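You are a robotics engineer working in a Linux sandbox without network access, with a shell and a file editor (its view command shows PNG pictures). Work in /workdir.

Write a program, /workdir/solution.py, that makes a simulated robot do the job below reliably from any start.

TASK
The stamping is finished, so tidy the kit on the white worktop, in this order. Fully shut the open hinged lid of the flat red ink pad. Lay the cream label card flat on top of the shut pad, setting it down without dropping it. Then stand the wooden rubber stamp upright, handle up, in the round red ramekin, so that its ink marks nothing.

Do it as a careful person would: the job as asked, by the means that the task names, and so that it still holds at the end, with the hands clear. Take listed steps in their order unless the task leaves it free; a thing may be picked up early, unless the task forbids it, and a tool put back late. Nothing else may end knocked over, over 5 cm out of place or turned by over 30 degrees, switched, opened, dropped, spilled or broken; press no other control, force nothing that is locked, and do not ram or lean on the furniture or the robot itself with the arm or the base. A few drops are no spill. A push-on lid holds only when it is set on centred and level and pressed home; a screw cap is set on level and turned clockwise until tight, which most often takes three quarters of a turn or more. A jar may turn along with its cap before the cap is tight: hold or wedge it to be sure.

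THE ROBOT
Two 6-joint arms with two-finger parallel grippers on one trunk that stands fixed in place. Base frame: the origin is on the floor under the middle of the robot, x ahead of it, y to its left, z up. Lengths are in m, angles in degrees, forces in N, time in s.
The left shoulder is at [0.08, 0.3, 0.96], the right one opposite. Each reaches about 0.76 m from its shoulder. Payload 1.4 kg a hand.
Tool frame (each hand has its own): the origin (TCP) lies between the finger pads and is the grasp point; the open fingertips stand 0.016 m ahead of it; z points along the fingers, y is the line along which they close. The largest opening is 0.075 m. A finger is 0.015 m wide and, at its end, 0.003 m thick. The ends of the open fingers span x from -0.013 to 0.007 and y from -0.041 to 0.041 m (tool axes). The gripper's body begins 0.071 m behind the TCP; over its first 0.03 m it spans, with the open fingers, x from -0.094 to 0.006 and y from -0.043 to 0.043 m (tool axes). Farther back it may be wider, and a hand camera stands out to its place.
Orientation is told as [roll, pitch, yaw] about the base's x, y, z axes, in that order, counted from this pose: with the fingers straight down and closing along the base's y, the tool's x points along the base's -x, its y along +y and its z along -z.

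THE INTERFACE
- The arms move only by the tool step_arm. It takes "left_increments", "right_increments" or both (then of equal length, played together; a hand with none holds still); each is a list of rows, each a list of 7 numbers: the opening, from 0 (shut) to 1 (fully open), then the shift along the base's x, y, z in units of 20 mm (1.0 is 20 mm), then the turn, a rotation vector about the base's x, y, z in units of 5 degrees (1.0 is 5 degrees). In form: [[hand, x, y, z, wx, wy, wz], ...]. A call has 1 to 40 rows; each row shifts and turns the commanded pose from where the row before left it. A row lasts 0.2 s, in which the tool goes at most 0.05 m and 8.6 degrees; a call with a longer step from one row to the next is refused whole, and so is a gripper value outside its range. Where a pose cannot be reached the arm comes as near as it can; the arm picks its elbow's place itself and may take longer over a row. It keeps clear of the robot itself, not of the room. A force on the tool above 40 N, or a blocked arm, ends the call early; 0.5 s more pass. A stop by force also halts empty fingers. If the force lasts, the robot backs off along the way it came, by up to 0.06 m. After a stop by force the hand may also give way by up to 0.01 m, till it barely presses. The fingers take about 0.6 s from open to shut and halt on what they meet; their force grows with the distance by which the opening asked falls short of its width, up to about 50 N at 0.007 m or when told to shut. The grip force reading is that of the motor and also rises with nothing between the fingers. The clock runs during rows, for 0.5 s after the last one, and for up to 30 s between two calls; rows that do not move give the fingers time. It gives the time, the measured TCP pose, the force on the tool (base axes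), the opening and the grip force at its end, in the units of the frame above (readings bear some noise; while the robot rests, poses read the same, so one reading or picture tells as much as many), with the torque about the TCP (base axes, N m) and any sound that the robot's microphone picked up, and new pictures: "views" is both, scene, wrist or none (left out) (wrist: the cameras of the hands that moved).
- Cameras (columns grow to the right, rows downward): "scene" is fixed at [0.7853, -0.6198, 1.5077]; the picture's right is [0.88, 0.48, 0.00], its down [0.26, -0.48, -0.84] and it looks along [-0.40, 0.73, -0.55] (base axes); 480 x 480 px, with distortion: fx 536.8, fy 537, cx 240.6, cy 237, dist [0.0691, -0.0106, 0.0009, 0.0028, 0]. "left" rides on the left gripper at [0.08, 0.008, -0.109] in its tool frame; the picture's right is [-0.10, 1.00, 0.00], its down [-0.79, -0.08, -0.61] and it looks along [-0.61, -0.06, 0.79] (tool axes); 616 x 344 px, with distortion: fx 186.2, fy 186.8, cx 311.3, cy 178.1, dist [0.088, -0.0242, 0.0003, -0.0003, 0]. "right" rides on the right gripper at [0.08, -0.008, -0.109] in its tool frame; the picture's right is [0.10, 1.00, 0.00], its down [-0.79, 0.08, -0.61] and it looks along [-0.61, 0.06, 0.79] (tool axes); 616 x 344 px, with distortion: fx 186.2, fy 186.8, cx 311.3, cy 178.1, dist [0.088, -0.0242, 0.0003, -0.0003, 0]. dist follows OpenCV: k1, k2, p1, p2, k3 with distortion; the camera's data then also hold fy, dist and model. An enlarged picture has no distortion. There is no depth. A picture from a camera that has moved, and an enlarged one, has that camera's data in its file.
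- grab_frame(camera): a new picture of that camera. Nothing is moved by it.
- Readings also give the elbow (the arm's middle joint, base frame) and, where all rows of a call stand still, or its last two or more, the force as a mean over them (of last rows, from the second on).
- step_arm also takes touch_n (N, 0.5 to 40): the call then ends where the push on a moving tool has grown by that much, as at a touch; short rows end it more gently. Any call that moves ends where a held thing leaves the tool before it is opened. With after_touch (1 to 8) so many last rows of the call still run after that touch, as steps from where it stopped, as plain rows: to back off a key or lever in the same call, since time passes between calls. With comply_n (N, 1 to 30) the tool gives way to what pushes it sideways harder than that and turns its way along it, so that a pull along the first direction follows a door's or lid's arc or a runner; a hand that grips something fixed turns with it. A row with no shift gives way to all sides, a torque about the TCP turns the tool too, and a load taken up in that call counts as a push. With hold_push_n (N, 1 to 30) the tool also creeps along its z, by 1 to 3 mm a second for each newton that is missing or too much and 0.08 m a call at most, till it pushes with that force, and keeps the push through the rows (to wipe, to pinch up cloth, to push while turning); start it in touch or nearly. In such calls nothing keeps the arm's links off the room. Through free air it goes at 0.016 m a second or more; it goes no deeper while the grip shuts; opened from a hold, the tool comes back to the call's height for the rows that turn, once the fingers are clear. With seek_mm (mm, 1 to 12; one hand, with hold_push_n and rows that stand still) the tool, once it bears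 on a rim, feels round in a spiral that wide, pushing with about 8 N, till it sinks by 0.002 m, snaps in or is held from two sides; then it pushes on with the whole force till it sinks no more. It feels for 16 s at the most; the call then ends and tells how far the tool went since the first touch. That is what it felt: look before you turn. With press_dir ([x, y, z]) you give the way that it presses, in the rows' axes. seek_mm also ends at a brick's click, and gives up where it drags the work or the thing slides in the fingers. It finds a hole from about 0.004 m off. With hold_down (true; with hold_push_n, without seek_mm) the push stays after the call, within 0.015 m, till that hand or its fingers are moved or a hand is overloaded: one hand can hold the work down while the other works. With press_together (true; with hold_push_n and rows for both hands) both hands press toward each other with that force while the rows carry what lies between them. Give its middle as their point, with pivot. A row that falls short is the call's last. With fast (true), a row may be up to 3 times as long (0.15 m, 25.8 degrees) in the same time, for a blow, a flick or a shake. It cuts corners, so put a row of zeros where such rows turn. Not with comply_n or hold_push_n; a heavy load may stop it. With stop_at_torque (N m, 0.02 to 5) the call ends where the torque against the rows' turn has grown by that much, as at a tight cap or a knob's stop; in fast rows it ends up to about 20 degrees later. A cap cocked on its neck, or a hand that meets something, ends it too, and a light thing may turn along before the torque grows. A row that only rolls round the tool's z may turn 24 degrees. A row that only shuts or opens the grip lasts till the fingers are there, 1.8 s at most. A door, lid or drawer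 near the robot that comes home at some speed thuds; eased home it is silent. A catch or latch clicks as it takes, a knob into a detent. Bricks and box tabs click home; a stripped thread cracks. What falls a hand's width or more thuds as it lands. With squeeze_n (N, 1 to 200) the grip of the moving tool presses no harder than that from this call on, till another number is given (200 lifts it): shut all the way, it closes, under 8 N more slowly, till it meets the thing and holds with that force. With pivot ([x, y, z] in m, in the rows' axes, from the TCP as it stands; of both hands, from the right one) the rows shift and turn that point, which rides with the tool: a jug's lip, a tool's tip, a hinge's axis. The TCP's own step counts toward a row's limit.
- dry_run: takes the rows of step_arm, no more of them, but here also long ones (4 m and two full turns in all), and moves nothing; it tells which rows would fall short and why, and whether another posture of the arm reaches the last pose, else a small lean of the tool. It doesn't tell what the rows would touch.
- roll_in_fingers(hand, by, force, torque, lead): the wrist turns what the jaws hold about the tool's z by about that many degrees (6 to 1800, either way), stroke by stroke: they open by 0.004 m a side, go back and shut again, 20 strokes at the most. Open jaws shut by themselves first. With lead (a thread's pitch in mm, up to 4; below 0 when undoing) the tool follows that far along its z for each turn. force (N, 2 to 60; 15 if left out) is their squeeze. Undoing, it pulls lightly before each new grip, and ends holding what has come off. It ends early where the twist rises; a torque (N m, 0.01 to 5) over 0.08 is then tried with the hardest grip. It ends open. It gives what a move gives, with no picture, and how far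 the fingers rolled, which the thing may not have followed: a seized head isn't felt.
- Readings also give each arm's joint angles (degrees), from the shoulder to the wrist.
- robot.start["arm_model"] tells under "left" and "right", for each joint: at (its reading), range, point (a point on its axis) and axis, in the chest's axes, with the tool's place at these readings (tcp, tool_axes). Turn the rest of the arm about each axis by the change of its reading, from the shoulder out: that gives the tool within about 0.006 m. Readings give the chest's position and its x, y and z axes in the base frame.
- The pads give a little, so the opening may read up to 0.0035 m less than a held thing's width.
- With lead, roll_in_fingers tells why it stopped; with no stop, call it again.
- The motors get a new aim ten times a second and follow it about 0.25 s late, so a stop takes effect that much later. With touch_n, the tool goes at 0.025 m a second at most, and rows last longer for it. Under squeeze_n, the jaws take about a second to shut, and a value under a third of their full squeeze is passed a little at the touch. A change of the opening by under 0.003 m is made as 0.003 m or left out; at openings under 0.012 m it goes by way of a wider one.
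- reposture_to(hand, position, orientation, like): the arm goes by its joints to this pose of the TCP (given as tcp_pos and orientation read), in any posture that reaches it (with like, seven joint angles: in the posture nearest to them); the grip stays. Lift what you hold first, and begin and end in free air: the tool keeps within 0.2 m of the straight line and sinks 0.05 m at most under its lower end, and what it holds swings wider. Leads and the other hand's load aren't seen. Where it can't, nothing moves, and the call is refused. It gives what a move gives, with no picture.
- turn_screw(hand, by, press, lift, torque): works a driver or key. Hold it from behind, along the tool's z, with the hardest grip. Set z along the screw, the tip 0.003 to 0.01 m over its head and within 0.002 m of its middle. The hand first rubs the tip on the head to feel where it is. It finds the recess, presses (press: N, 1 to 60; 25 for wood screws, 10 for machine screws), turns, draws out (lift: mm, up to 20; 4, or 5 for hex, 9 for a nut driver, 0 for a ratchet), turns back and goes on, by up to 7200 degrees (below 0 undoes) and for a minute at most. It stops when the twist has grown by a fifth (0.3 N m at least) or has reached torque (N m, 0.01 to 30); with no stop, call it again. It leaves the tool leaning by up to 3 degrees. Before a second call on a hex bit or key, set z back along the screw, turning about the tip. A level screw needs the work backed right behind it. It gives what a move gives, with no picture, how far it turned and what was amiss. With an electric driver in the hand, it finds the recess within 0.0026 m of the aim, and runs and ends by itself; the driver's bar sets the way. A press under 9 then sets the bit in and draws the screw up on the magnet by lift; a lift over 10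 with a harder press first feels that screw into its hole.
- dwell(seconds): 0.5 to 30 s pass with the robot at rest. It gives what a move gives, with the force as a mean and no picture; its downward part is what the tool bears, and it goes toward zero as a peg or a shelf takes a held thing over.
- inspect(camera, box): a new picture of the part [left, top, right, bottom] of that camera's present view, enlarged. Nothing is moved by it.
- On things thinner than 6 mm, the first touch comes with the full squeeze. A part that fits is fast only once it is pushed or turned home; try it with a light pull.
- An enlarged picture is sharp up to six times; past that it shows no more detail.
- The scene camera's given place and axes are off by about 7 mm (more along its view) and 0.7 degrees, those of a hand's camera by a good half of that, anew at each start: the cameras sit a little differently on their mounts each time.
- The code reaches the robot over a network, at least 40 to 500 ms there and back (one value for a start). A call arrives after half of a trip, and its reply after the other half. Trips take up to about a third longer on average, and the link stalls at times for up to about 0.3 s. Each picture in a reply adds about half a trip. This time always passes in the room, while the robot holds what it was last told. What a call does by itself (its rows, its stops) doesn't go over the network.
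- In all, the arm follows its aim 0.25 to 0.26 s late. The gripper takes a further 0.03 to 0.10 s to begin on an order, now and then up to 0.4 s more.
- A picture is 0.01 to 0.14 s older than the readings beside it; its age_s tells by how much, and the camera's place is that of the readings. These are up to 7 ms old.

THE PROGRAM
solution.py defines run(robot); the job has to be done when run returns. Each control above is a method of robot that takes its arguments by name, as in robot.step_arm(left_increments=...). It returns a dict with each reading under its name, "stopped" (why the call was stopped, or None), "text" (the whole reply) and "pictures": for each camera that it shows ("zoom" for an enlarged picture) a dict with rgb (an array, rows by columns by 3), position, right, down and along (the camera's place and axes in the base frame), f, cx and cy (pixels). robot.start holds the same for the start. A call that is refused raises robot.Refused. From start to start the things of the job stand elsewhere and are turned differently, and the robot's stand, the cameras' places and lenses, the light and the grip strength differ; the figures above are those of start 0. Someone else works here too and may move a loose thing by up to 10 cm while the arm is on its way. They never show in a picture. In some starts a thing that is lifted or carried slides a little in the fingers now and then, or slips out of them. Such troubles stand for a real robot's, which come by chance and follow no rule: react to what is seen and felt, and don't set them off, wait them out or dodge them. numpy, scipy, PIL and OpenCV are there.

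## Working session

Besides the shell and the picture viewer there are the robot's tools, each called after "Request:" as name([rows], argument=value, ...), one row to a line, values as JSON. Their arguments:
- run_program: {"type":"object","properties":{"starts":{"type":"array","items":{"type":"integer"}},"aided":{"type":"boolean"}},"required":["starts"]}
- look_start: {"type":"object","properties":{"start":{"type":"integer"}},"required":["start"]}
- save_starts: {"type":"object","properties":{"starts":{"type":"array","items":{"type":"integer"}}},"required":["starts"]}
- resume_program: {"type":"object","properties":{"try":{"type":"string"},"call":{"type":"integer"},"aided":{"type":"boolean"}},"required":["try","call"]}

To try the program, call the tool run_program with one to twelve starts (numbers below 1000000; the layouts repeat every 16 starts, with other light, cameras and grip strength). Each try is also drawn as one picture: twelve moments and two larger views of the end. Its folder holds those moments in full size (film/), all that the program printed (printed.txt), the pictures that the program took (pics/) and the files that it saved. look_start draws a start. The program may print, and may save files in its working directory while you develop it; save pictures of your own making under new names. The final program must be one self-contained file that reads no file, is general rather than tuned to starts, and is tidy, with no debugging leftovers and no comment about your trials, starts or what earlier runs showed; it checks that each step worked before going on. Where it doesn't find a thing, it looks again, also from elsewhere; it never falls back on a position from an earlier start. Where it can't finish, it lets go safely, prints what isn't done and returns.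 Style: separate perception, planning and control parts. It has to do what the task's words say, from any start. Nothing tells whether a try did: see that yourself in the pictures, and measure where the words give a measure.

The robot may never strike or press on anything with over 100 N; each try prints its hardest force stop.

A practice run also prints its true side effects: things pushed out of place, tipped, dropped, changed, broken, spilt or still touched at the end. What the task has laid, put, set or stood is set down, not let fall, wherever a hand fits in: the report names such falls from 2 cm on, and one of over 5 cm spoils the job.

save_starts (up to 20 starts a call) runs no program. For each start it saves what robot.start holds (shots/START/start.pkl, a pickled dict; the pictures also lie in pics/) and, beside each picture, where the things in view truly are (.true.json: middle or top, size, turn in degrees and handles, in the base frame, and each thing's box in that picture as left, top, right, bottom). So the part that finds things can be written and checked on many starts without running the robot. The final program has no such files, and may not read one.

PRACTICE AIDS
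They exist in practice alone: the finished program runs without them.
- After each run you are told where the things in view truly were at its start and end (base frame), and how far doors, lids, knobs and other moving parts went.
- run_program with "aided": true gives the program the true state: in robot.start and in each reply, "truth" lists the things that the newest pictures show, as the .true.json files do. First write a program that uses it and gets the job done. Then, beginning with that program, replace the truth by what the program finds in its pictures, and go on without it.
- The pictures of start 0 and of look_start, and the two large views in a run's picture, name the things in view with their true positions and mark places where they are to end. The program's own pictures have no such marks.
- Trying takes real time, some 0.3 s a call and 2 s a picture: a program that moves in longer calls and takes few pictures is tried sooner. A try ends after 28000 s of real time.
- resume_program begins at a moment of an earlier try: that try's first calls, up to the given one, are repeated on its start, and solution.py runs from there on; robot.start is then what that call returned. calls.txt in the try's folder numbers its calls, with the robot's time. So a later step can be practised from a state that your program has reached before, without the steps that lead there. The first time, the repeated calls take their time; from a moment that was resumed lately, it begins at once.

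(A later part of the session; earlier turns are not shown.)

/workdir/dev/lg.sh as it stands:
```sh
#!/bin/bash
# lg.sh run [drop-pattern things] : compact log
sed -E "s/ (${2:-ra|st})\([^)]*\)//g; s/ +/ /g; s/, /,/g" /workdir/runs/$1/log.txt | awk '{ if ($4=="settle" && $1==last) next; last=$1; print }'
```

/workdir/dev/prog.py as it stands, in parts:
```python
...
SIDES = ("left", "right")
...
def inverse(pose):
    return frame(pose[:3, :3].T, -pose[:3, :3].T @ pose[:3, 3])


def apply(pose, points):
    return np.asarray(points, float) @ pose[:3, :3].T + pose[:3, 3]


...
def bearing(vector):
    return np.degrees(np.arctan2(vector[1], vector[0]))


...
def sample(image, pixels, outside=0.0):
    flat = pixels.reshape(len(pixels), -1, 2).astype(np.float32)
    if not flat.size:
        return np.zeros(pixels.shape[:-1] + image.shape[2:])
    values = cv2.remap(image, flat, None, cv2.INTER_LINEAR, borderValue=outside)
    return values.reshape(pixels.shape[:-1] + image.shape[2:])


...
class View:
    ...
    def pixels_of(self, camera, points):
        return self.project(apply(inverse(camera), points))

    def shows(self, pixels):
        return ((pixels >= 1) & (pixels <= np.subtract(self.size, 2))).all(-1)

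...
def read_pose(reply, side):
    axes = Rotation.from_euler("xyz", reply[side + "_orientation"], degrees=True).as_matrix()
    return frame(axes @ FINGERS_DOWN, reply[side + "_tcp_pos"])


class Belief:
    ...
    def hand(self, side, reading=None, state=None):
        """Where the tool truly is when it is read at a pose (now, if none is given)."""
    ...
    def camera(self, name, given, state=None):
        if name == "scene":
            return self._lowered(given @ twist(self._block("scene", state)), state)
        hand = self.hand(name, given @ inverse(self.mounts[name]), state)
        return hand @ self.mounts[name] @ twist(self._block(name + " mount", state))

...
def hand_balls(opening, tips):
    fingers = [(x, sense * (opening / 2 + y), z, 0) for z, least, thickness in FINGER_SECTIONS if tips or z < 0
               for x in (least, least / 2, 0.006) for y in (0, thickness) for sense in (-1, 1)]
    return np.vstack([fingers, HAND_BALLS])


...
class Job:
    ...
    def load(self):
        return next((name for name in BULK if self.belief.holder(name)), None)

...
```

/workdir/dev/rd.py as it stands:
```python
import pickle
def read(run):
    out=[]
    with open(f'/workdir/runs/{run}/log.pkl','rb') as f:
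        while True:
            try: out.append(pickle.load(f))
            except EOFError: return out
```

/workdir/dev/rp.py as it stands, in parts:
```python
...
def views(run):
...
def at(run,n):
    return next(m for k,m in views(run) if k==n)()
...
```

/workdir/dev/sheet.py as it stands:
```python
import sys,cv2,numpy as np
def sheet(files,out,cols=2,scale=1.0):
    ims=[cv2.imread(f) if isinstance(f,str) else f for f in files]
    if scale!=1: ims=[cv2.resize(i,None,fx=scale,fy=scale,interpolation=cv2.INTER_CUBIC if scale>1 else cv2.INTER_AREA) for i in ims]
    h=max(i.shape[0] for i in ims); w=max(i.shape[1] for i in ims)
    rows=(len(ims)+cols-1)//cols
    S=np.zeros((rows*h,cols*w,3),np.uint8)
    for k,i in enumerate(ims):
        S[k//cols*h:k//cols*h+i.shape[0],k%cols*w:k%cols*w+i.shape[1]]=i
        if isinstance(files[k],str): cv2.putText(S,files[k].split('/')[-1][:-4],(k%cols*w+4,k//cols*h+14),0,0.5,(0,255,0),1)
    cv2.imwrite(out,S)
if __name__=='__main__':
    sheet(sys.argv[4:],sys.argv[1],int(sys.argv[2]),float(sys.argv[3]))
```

View /workdir/runs/012_start9/film.png

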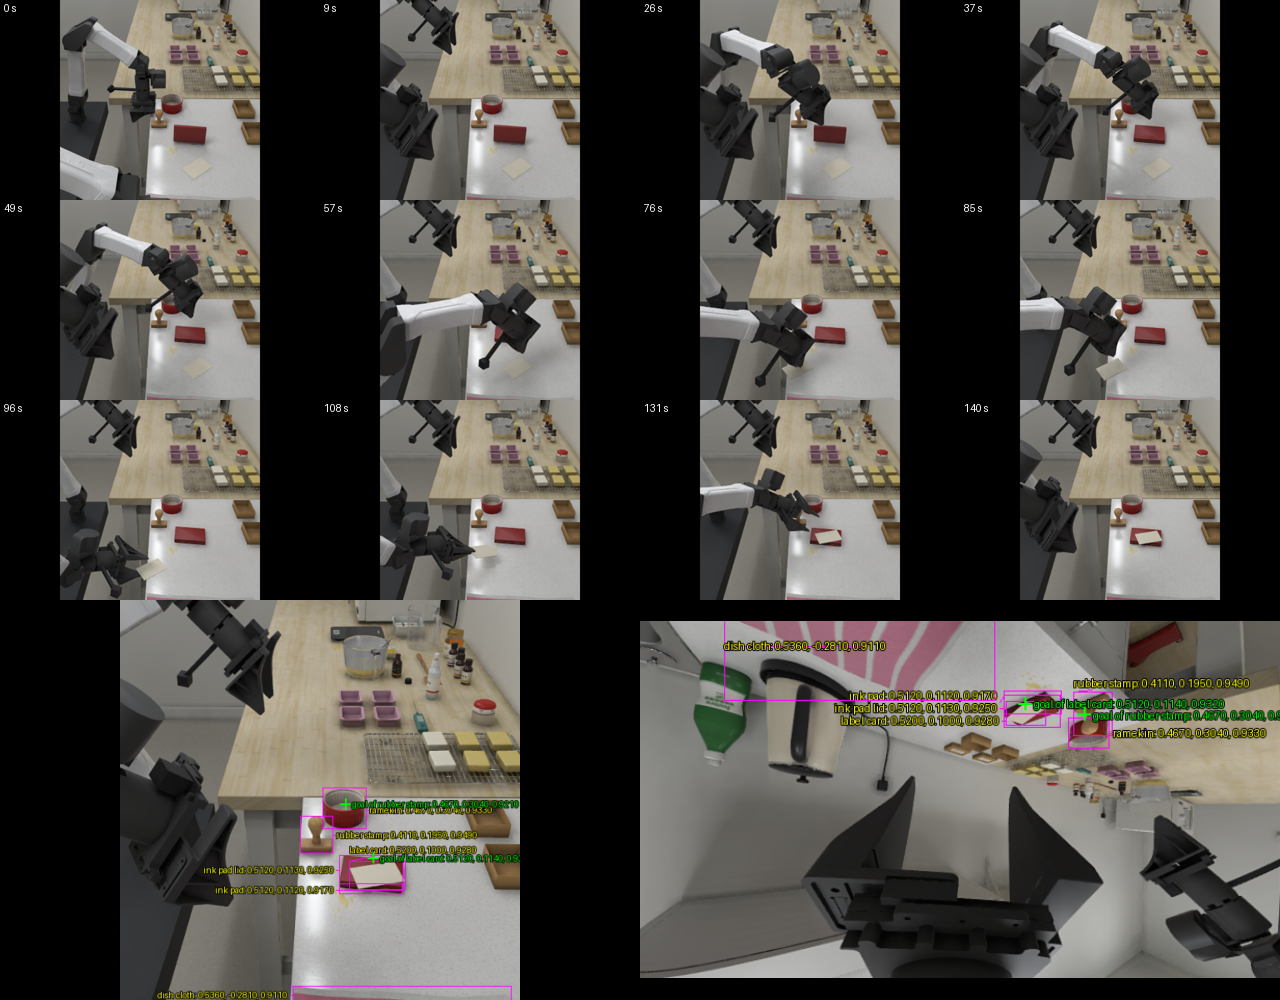

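```bash
cd /workdir/dev && python3 -c "
from rp import *
np.set_printoptions(precision=1,suppress=True,linewidth=200)
e,v,s=at('012_start9',72); b=e.belief
L=[x for x in read('012_start9') if x[0] not in('before','start')]
for n in (73,78,79,80,81):
    rep=L[n-1][2]; H=b.hand('right',read_pose(rep,'right'))
    st=[t for t in rep['truth'] if t['name']=='rubber stamp']
    print(n,rep['right_orientation'],rep['right_contact_force'],rep['right_moment'],rep['right_grip_width'],rep['right_gripper_force'],'az',bearing(H[:3,2]).round(),'knob in tool',apply(inverse(H),(.414,.187,.061))*1000, 'after',apply(inverse(H),(.411,.195,.061))*1000, 'pad c',apply(inverse(H),(.527,.118,.018))*1000)
    print('   joints',rep['right_joint angles'], 'elbow',rep['right_elbow'])
print(np.array(L[79][1]['right_increments']).round(2))
print(H[:3,:3])
"; ls /workdir/runs/012_start9/film
```

```text
73 [-54.8, -2.5, 111.0] [-0.2, 0.9, 1.4] [0.0, 0.05, -0.06] 0.0006 59.8 az 20.0 knob in tool [-109.4   43.7  -42.5] after [-118.    43.7  -42.6] pad c [-6.2 31.5 50.1]
   joints [52.3, 41.9, 0.0, 67.9, 19.2, 113.8, -68.8] elbow [0.1799, -0.1451, 1.157]
78 [-55.6, -2.9, 110.9] [-4.2, -6.7, -1.5] [-0.08, 0.01, 0.02] 0.0006 60.3 az 20.0 knob in tool [-108.3   47.7  -40.9] after [-116.9   47.8  -41. ] pad c [-5.  36.  51.6]
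   joints [52.4, 41.5, 0.0, 68.1, 18.5, 114.0, -68.7] elbow [0.1792, -0.146, 1.1579]
79 [-55.3, -3.0, 110.9] [-0.1, 0.9, 1.3] [-0.08, 0.0, 0.0] 0.0006 59.9 az 20.0 knob in tool [-108.4   43.4  -43.8] after [-117.    43.5  -43.8] pad c [-5.  31.  48.6]
   joints [52.3, 41.8, 0.0, 68.7, 17.9, 113.8, -68.6] elbow [0.18, -0.1449, 1.157]
80 [-60.0, -6.7, 110.8] [0.1, 1.5, 4.1] [0.29, 0.46, 0.05] 0.0594 0.1 az 22.0 knob in tool [-99.7  60.6 -47.9] after [-108.2   61.2  -47.7] pad c [ 5.9 49.5 42.2]
   joints [52.3, 41.8, 0.0, 69.5, 11.6, 113.8, -67.7] elbow [0.18, -0.1449, 1.157]
81 [-55.3, -2.8, 111.0] [1.0, -0.2, -1.7] [0.03, -0.02, 0.02] 0.0597 0.1 az 20.0 knob in tool [-108.    29.2   18.8] after [-116.5   29.3   18.7] pad c [ -4.5  17.6 111.2]
   joints [56.5, 29.3, 0.0, 82.9, 17.3, 117.0, -66.0] elbow [0.1432, -0.1751, 1.1899]
[[ 0.1 -0.  -0.  -0.2 -0.   0.   0. ]
 [ 0.2  0.  -0.  -0.1 -0.   0.  -0. ]
 [ 0.2  0.  -0.  -0.1 -0.   0.   0. ]
 [ 0.3  0.   0.  -0.1 -0.   0.   0. ]
 [ 0.4  0.   0.  -0.1 -0.   0.   0. ]
 [ 0.5  0.   0.  -0.1 -0.   0.   0. ]
 [ 0.6  0.   0.  -0.1 -0.   0.   0. ]
 [ 0.6  0.   0.  -0.1 -0.   0.   0. ]
 [ 0.7  0.   0.  -0.1 -0.   0.   0. ]
 [ 0.8  0.   0.  -0.1 -0.   0.   0. ]
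 [ 0.8  0.   0.   0.   0.   0.   0. ]
 [ 0.8  0.   0.   0.   0.   0.   0. ]]
[[ 0.3 -0.5  0.8]
 [-0.9 -0.2  0.3]
 [ 0.  -0.8 -0.6]]
00_0s.png
01_9s.png
02_26s.png
03_37s.png
04_49s.png
05_57s.png
06_76s.png
07_85s.png
08_96s.png
09_108s.png
10_131s.png
11_140s.png
```

```bash
cd /workdir/dev && cat > hull.py <<'E'
from rp import *
import glob
from scipy.spatial import cKDTree
step=.004
xs,ys,zs=np.arange(-.14,.13,step),np.arange(-.112,.113,step),np.arange(-.24,.035,step)
G=np.stack(np.meshgrid(xs,ys,zs,indexing='ij'),-1).reshape(-1,3)
acc={k:[np.zeros(len(G)),np.zeros(len(G)),0] for k in('open','shut')}
for run in sys.argv[1:]:
    L=[x for x in read(run) if x[0] not in('before','start')]
    last=list(views(run))
    fin=last[-1][1]()[0].belief
    for n,make in last:
        if n<13: continue
        e,v,s=make(); b=e.belief
        rep=next(L[k][2] for k in range(n-1,-1,-1) if L[k][0]=='step_arm')
        for side in SIDES:
            if side==v.camera: continue
            w=rep[side+'_grip_width']; k='open' if w>.07 else 'shut' if w<.003 else None
            if not k: continue
            px=v.pixels_of(b.camera(v.camera,v.given),apply(b.hand(side),G)); ok=v.shows(px)&(sample(v.blank,px,1)<.5)
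            ok&=apply(inverse(b.camera(v.camera,v.given)),apply(b.hand(side),G))[:,2]>.05
            br=np.concatenate([sample(v.light,px[i:i+30000]) for i in range(0,len(px),30000)])>.5
            acc[k][0]+=ok; acc[k][1]+=ok&br; acc[k][2]+=ok.any()
pickle.dump((xs,ys,zs,acc),open('hull.pkl','wb'))
print({k:a[2] for k,a in acc.items()})
E
sed -i 's/ok=v.shows(px)&(sample(v.blank,px,1)<.5)/ok=v.shows(px)\&(np.concatenate([sample(v.blank,px[i:i+30000],1) for i in range(0,len(px),30000)])<.5)/' hull.py; time python3 hull.py 012_start4 012_start9 012_start2 012_start10; ls ../runs/011_start4 | head -3; ls -d ../runs/0{09,10}*
```

```text
{'open': np.int64(41), 'shut': np.int64(20)}
calls.txt
film
film.png
../runs/009_start5
../runs/009_start7
../runs/010_start14
../runs/010_start2
../runs/010_start8
real	0m6.960s
user	0m12.888s
sys	0m0.470s
```

```bash
cd /workdir/dev && cat > hull2.py <<'E'
from rp import *
xs,ys,zs,acc=pickle.load(open('hull.pkl','rb'))
ims=[]
for k,op in(('open',.075),('shut',0)):
    n,c,_=acc[k]; occ=((c<=np.maximum(1,.06*n))&(n>5)).reshape(len(xs),len(ys),len(zs))
    B=hand_balls(op,True)
    for ax,(A,Bx),idx in((1,(xs,zs),(0,2)),(0,(ys,zs),(1,2)),(2,(xs,ys),(0,1))):
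        o=occ if ax!=2 else occ*(zs>-.10)
        im=(255-np.clip(o.sum(ax)*40,0,170)).astype(np.uint8); im=cv2.cvtColor(cv2.resize(im,None,fx=8,fy=8,interpolation=0),cv2.COLOR_GRAY2BGR)
        P=lambda a,b:(int((b-Bx[0])/.004*8+4),int((a-A[0])/.004*8+4))
        for t in np.arange(-.24,.14,.02):
            cv2.line(im,P(t,-1),P(t,1),(200,150,0),1); cv2.line(im,P(-1,t),P(1,t),(200,150,0),1)
            cv2.putText(im,f'{t*1000:.0f}',(2,P(t,0)[1]),0,.35,(0,100,0)); cv2.putText(im,f'{t*1000:.0f}',(P(0,t)[0],10),0,.35,(0,100,0))
        for b in B:
            if ax!=2 or b[2]>-.1: cv2.circle(im,P(b[idx[0]],b[idx[1]]),max(2,int(b[3]*2000)),(0,0,255),1)
        ims.append(im)
sheet(ims,'../pics/a.png',3)
E
python3 hull2.py
```

```text
(no output)
```

View /workdir/pics/a.png

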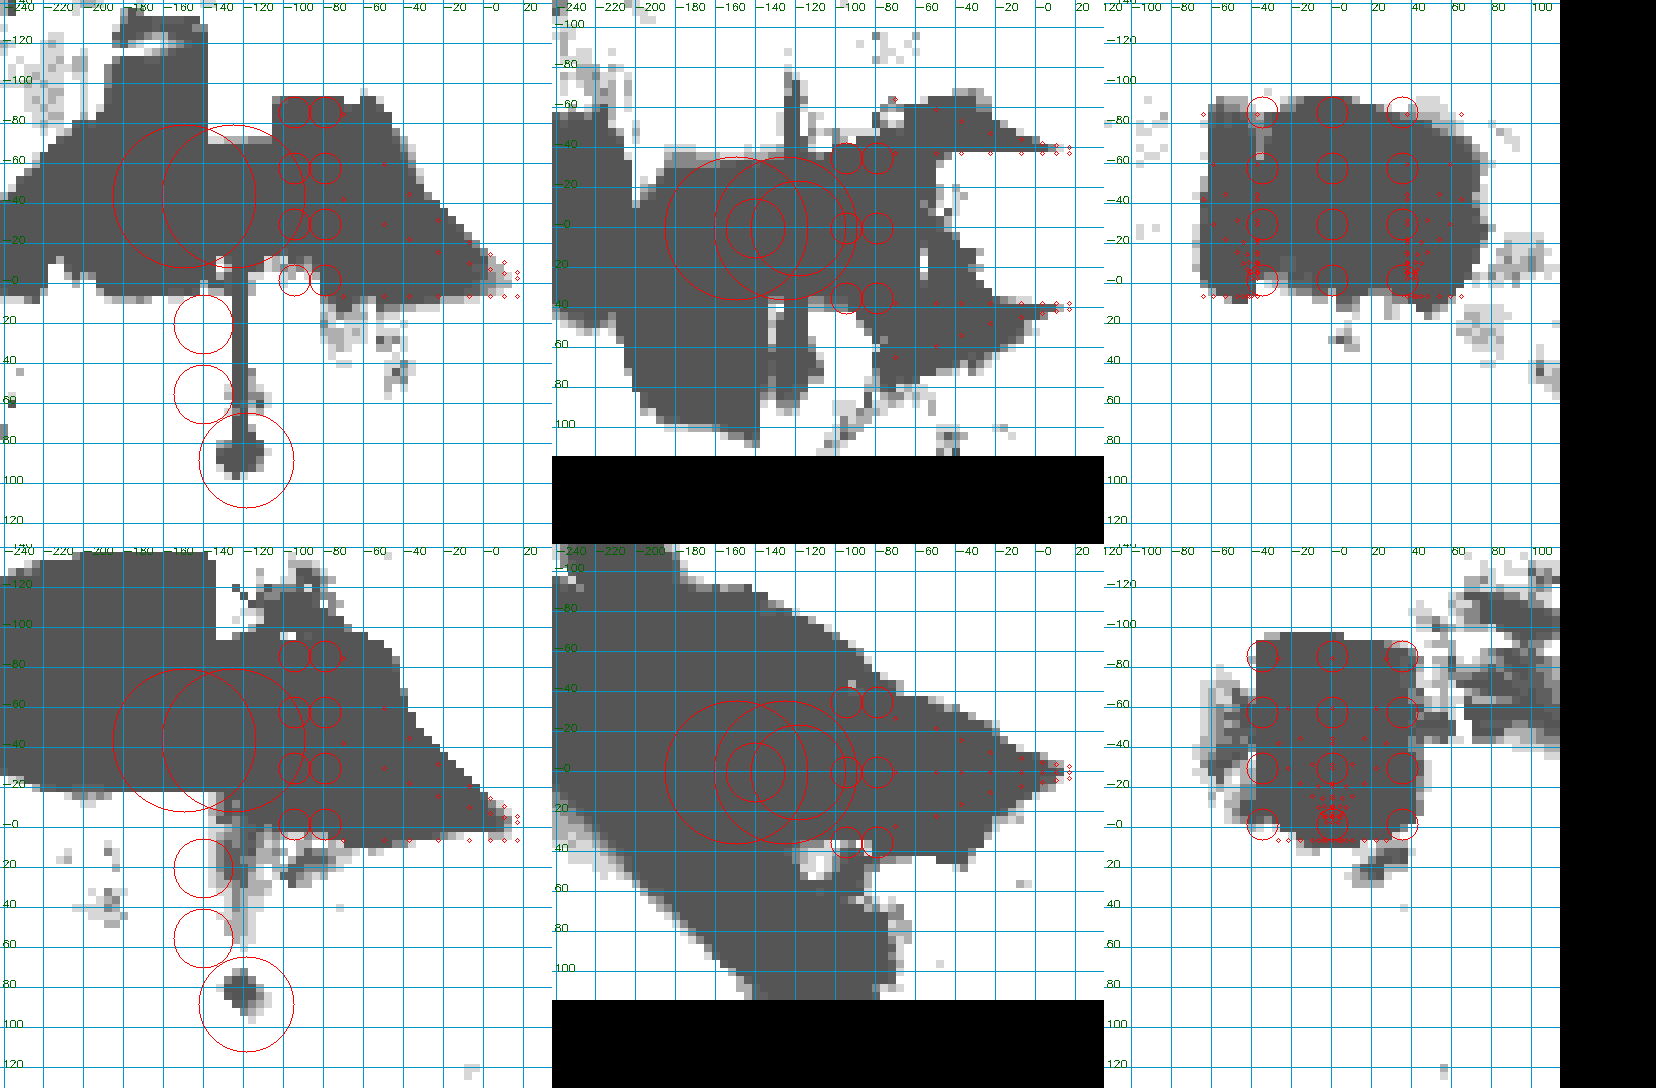

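```bash
cd /workdir && python3 dev/sheet.py pics/a.png 3 1 runs/012_start9/v07{0,1,2}.jpg runs/012_start9/v08{2,3,7}.jpg
```

```text
(no output)
```

View /workdir/pics/a.png

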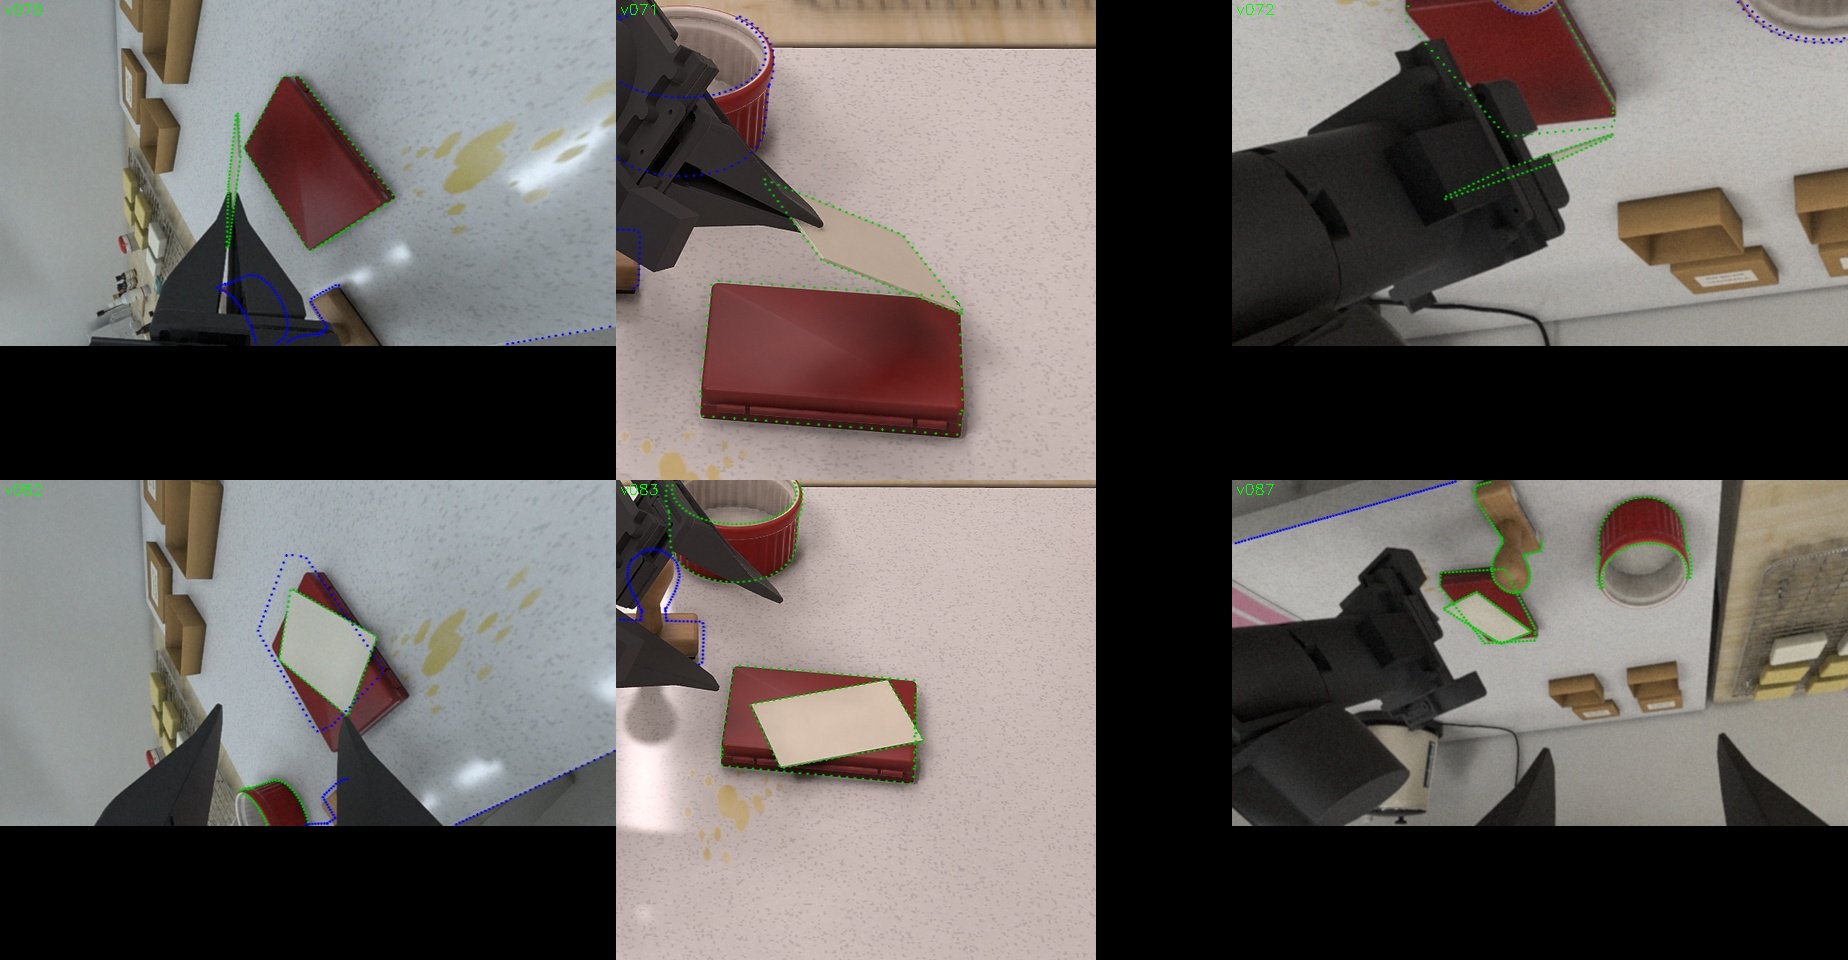

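```bash
cd /workdir && dev/lg.sh 012_start4 'ra|st' | sed -n '/drag_card/,/grasp_stamp/p' | cut -c1-170; dev/lg.sh 012_start4 'pa|ca' | sed -n '/grasp_stamp/,$p' | cut -c1-150
```

```text
== drag_card 38
 v039 sc saw prs-- want moved E pa(635,12,-0,y82,t0) ca(448,-21,-0,y-3,t0) lid0.0 e378
 v040 le saw prsc- want moved E pa(636,15,-0,y82,t0) ca(448,-21,-0,y-3,t0) lid0.0 e378
 41 66s r travel tip[461,-22,56] err[-2.8,-2.5,-0.8] w0.0 T pa(637,17,0,y83,t0) ca(448,-20,1,y-3,t0) lid-0.0
 v042 ri saw prsc- want c moved E pa(636,15,-0,y82,t0) ca(448,-21,-0,y-3,t0) lid0.0 e377
 43 68s r glide tip[462,-18,10] err[-0.5,0.3,-0.3] w0.0 T pa(637,17,0,y83,t0) ca(448,-20,1,y-3,t0) lid0.0
 44 70s r press tip[461,-19,4] err[-2.2,-0.6,-1.5] w0.0 T pa(637,17,0,y83,t0) ca(448,-20,1,y-3,t0) lid0.0
 47 74s r slide tip[399,-20,5] err[3.5,-3.1,-0.3] w0.0 T pa(637,17,0,y83,t0) ca(399,-21,1,y-3,t0) lid0.0
 48 76s r glide tip[401,-20,60] err[2.0,0.1,4.8] w0.0 T pa(637,17,0,y83,t0) ca(398,-22,1,y-3,t0) lid0.0
 v049 ri saw prsc- want c moved E pa(636,16,-0,y82,t0) ca(396,-24,-0,y-3,t0) lid-0.0 e378
== drag_card 49
 v050 sc saw prsc- want moved E pa(636,16,-0,y83,t0) ca(398,-23,-0,y-3,t0) lid0.0 e378
 v051 le saw prsc- want moved E pa(636,16,-0,y82,t0) ca(398,-23,-0,y-3,t0) lid-0.0 e378
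 52 79s r travel tip[415,-21,58] err[1.9,-0.3,2.4] w0.0 T pa(637,17,0,y83,t0) ca(398,-22,1,y-3,t0) lid0.0
 v053 ri saw prsc- want c moved E pa(636,16,-0,y83,t0) ca(398,-23,-0,y-3,t0) lid-0.0 e378
 54 81s r glide tip[413,-21,11] err[-0.2,-0.3,1.2] w0.0 T pa(637,17,0,y83,t0) ca(398,-22,1,y-3,t0) lid0.0
 55 83s r press tip[411,-22,3] err[-2.4,-1.4,-1.6] w0.0 T pa(636,17,0,y83,t0) ca(398,-22,1,y-3,t0) lid0.0
 57 85s r slide tip[400,-22,4] err[2.8,-1.1,-0.7] w0.0 T pa(636,17,0,y83,t0) ca(390,-23,1,y-4,t0) lid-0.0
 58 87s r glide tip[400,-23,52] err[0.4,-0.5,-2.2] w0.0 T pa(636,17,0,y83,t0) ca(390,-23,1,y-4,t0) lid0.0
 v059 ri saw prsc- want c moved E pa(636,16,-0,y83,t0) ca(388,-24,-0,y-3,t0) lid-0.0 e378
== pinch_card 59
 v060 sc saw prs-- want moved E pa(636,16,-0,y83,t0) ca(388,-24,-0,y-3,t0) lid-0.0 e378
 v061 le saw prsc- want moved E pa(636,16,-0,y83,t0) ca(389,-24,-0,y-4,t0) lid-0.0 e378
 62 92s r travel tip[343,-12,90] err[-2.1,0.2,-3.1] w61.5 T pa(636,17,0,y83,t0) ca(390,-23,1,y-4,t0) lid-0.0
 v063 ri saw pr-c- want c moved E pa(636,15,-0,y83,t0) ca(389,-25,-0,y-4,t0) lid-0.0 e377
 64 95s r glide tip[347,-12,24] err[-3.4,2.3,0.4] w61.5 T pa(636,17,0,y83,t0) ca(390,-23,1,y-4,t0) lid0.0
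 65 96s r glide tip[369,-19,24] err[1.9,-0.4,-0.1] w61.5 T pa(636,17,0,y83,t0) ca(390,-23,1,y-4,t0) lid0.0
 66 98s r glide tip[376,-22,25] err[0.7,-0.6,1.6] w61.5 T pa(636,17,0,y83,t0) ca(394,-25,1,y-4,t1) lid-0.0
 67 99s r settle tip[375,-20,24] err[-0.1,0.5,0.7] w61.5 T pa(636,17,0,y83,t0) ca(394,-25,1,y-4,t0) lid0.0
 68 102s r grip tip[374,-21,26] err[-0.6,0.1,2.7] w0.3 T pa(636,17,0,y83,t0) ca(401,-29,16,y-5,t19) lid0.0
== put_card 68
 69 104s r glide tip[405,-26,60] err[1.2,2.1,5.3] w0.3 T pa(636,17,0,y83,t0) ca(431,-32,48,y-4,t19) lid-0.0
 70 108s r glide tip[630,4,73] err[1.2,-2.1,1.3] w0.3 T pa(636,17,0,y83,t0) ca(646,24,54,y61,t35) lid0.0
 v071 ri saw prsc- want p moved E pa(637,16,-0,y83,t0) ca(645,15,55,y62,t34) lid-0.0 e377
 v072 sc saw p---- want c moved E pa(635,15,-0,y83,t0) ca(644,14,55,y61,t34) lid-0.0 e377
 v073 le saw p--c- want c moved E pa(635,15,-0,y83,t0) ca(646,20,54,y60,t35) lid-0.0 e377
 74 111s r glide tip[623,2,61] err[0.3,-1.9,-5.6] w0.3 T pa(637,17,0,y83,t0) ca(641,21,44,y61,t36) lid0.0
 76 113s r settle tip[622,5,66] err[-1.1,1.1,-0.8] w0.3 T pa(637,17,0,y83,t0) ca(641,23,50,y61,t35) lid0.0
 77 114s r glide tip[622,5,60] err[-0.3,1.1,-1.0] w0.3 T pa(637,18,0,y83,t0) ca(641,24,44,y61,t35) lid0.0
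 78 118s r grip tip[621,6,45] err[-2.4,1.1,-1.9] w59.8 T pa(638,18,0,y83,t0) ca(641,28,18,y52,t0) lid0.0
 79 123s r brush tip[588,-40,85] err[2.2,0.2,2.6] w59.8 T pa(633,15,0,y83,t0) ca(629,26,18,y55,t0) lid0.0
 v080 ri saw pr-c- want cp moved p E pa(630,14,-0,y83,t1) ca(627,17,18,y55,t0) lid-0.0 e377
 v082 ri saw pr-c- want cp moved E pa(631,14,-0,y82,t1) ca(627,17,18,y56,t0) lid-0.0 e377
== grasp_stamp 82
== grasp_stamp 82
 v083 sc saw p-sc- want moved c E ra(602,346,0,y-8,t1) st(498,400,0,y164,t0) lid-0.0 e377
 v084 le saw prsc- want moved c E ra(602,346,0,y-7,t1) st(498,400,0,y164,t0) lid-0.0 e377
 85 132s r travel tip[309,-199,267] err[-3.1,-2.4,6.8] w74.8 T ra(603,348,0,y179,t0) st(499,401,0,y-17,t0) lid0.0
 86 135s l travel tip[467,394,94] err[1.9,1.1,1.6] w75.1 T ra(603,348,0,y179,t0) st(499,401,0,y-17,t0) lid0.0
 v087 le saw -rs-- want s moved E ra(599,347,0,y-8,t1) st(495,400,0,y164,t0) lid-0.0 e375
 88 138s l glide tip[496,402,53] err[-1.8,0.6,-1.3] w75.1 T ra(603,348,0,y179,t0) st(499,401,0,y-17,t0) lid0.0
 v089 le saw -rs-- want s moved E ra(599,347,0,y-8,t1) st(495,400,0,y164,t0) lid-0.0 e375
 90 139s l glide tip[510,405,51] err[3.5,1.6,4.5] w75.1 T ra(603,348,0,y179,t0) st(499,401,0,y-17,t0) lid0.0
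 93 142s l settle tip[506,403,45] err[0.4,-0.0,-1.1] w75.1 T ra(603,348,0,y179,t0) st(499,401,0,y-17,t0) lid0.0
 94 144s l grip tip[506,403,45] err[0.5,-0.0,-1.0] w40.1 T ra(603,348,0,y179,t0) st(499,401,0,y-17,t0) lid0.0
 95 146s l grip tip[506,403,45] err[0.6,0.1,-0.8] w29.6 T ra(603,348,0,y179,t0) st(499,401,0,y-17,t0) lid0.0
== put_stamp 95
 96 148s l glide tip[505,403,113] err[-1.1,-0.6,-0.4] w29.6 T ra(603,348,0,y179,t0) st(498,401,68,y-17,t0) lid0.0
 97 151s l glide tip[610,349,114] err[-0.2,0.3,1.4] w29.6 T ra(603,348,0,y179,t0) st(603,350,71,y-24,t0) lid0.0
 v098 le saw -r--- want r moved E ra(599,347,0,y-8,t1) st(599,349,70,y157,t0) lid-0.0 e375
 99 153s l glide tip[611,348,100] err[0.8,0.0,-4.8] w29.6 T ra(603,348,0,y179,t0) st(603,348,55,y-24,t1) lid0.0
 100 154s l settle tip[610,348,103] err[-0.6,-0.7,-1.7] w29.6 T ra(603,348,0,y179,t0) st(602,347,59,y-24,t0) lid0.0
 v101 le saw -r--- want sr moved E ra(598,347,0,y-8,t1) st(598,346,58,y156,t0) lid-0.0 e375
 102 156s l glide tip[610,348,96] err[-0.3,-0.7,0.2] w29.6 T ra(603,348,0,y179,t0) st(602,347,52,y-24,t0) lid0.0
 v103 le saw -r--- want sr moved E ra(598,347,0,y-8,t1) st(598,346,51,y157,t0) lid-0.0 e375
 104 158s l glide tip[610,348,74] err[-0.2,-0.5,-0.9] w29.6 T ra(603,348,0,y179,t0) st(602,347,30,y-24,t0) lid0.0
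 v105 le saw -rs-- want sr moved E ra(598,347,0,y-8,t1) st(601,346,30,y157,t1) lid-0.0 e375
 106 160s l glide tip[609,348,61] err[0.4,-0.2,0.9] w29.6 T ra(603,348,0,y179,t0) st(600,347,17,y-24,t1) lid0.0
 v107 le saw -rs-- want sr moved E ra(598,347,0,y-8,t1) st(601,347,16,y160,t0) lid-0.0 e375
 108 162s l brush tip[607,347,52] err[1.2,-0.8,0.2] w29.6 T ra(603,348,0,y179,t0) st(599,346,8,y-24,t0) lid0.0
 109 164s l grip tip[607,348,52] err[1.1,0.1,0.3] w54.7 T ra(603,348,0,y179,t0) st(599,346,8,y-24,t0) lid0.0
 110 167s l glide tip[565,344,112] err[0.7,-0.7,3.2] w54.7 T ra(603,348,0,y179,t0) st(599,346,8,y-24,t0) lid0.0
 v111 le saw -r--- want sr moved E ra(598,347,0,y-8,t1) st(600,346,8,y160,t0) lid-0.0 e375
 v112 sc saw -rs-- want sr moved E ra(598,347,-0,y-8,t1) st(595,345,8,y159,t1) lid-0.0 e375
== review 112
 113 171s l travel tip[319,307,258] err[-1.4,-2.1,-0.4] w74.8 T ra(603,348,0,y179,t0) st(599,346,8,y-24,t0) lid0.0
 v114 sc saw prsc- want moved c E ra(598,347,0,y-8,t1) st(595,345,8,y158,t1) lid-0.0 e375
 v115 ri saw prsc- want moved cs E ra(599,347,0,y-8,t1) st(610,368,0,y-138,t0) lid-0.0 e375
 v116 le saw p--c- want pc moved E ra(598,347,0,y-8,t1) st(610,368,0,y-138,t0) lid-0.0 e375
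 v117 le saw -r--- want sr moved E ra(598,347,0,y-8,t1) st(610,368,0,y-138,t0) lid-0.0 e375
 v118 sc saw -rs-- want sr moved s E ra(598,346,-0,y-8,t1) st(599,359,0,y-150,t0) lid-0.0 e375
 v120 le saw -r--- want sr moved E ra(598,346,-0,y-8,t1) st(599,359,0,y-150,t0) lid-0.0 e375
 v121 sc saw -rs-- want sr moved E ra(598,346,-0,y-8,t1) st(599,359,0,y-152,t0) lid-0.0 e375
 122 176s l travel tip[321,306,260] err[-0.2,-2.5,0.9] w74.8 T ra(603,348,0,y179,t0) st(599,346,8,y-24,t0) lid0.0
```

```bash
cd /workdir && python3 dev/sheet.py pics/a.png 3 1 runs/012_start4/v{080,084,101,111,115,117,083,112,118}.jpg; dev/lg.sh 012_start4 'ra|st' | sed -n '/grasp_stamp/,$p' | cut -c1-170 | awk 'NR%3==0'
```

```text
 v084 le saw prsc- want moved c E pa(631,13,-0,y83,t1) ca(627,24,18,y56,t0) lid-0.0 e377
 v087 le saw -rs-- want s moved E pa(630,14,-0,y83,t1) ca(625,25,18,y56,t0) lid-0.0 e375
 90 139s l glide tip[510,405,51] err[3.5,1.6,4.5] w75.1 T pa(633,15,0,y83,t0) ca(624,28,18,y58,t0) lid0.0
 95 146s l grip tip[506,403,45] err[0.6,0.1,-0.8] w29.6 T pa(633,15,0,y83,t0) ca(622,28,18,y59,t0) lid0.0
 97 151s l glide tip[610,349,114] err[-0.2,0.3,1.4] w29.6 T pa(633,15,0,y83,t0) ca(621,28,18,y60,t0) lid0.0
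 100 154s l settle tip[610,348,103] err[-0.6,-0.7,-1.7] w29.6 T pa(633,15,0,y83,t0) ca(621,28,18,y60,t0) lid0.0
 v103 le saw -r--- want sr moved E pa(629,14,-0,y83,t1) ca(625,25,18,y56,t0) lid-0.0 e375
 106 160s l glide tip[609,348,61] err[0.4,-0.2,0.9] w29.6 T pa(633,15,0,y83,t0) ca(620,28,18,y60,t0) lid0.0
 109 164s l grip tip[607,348,52] err[1.1,0.1,0.3] w54.7 T pa(633,15,0,y83,t0) ca(620,29,18,y61,t0) lid0.0
 v112 sc saw -rs-- want sr moved E pa(629,14,-0,y83,t1) ca(624,25,18,y56,t0) lid-0.0 e375
 v114 sc saw prsc- want moved c E pa(629,14,-0,y83,t1) ca(617,28,18,y61,t0) lid-0.0 e375
 v117 le saw -r--- want sr moved E pa(629,14,-0,y83,t1) ca(617,28,18,y61,t0) lid-0.0 e375
 v121 sc saw -rs-- want sr moved E pa(629,14,-0,y83,t1) ca(616,28,18,y61,t0) lid-0.0 e375
```

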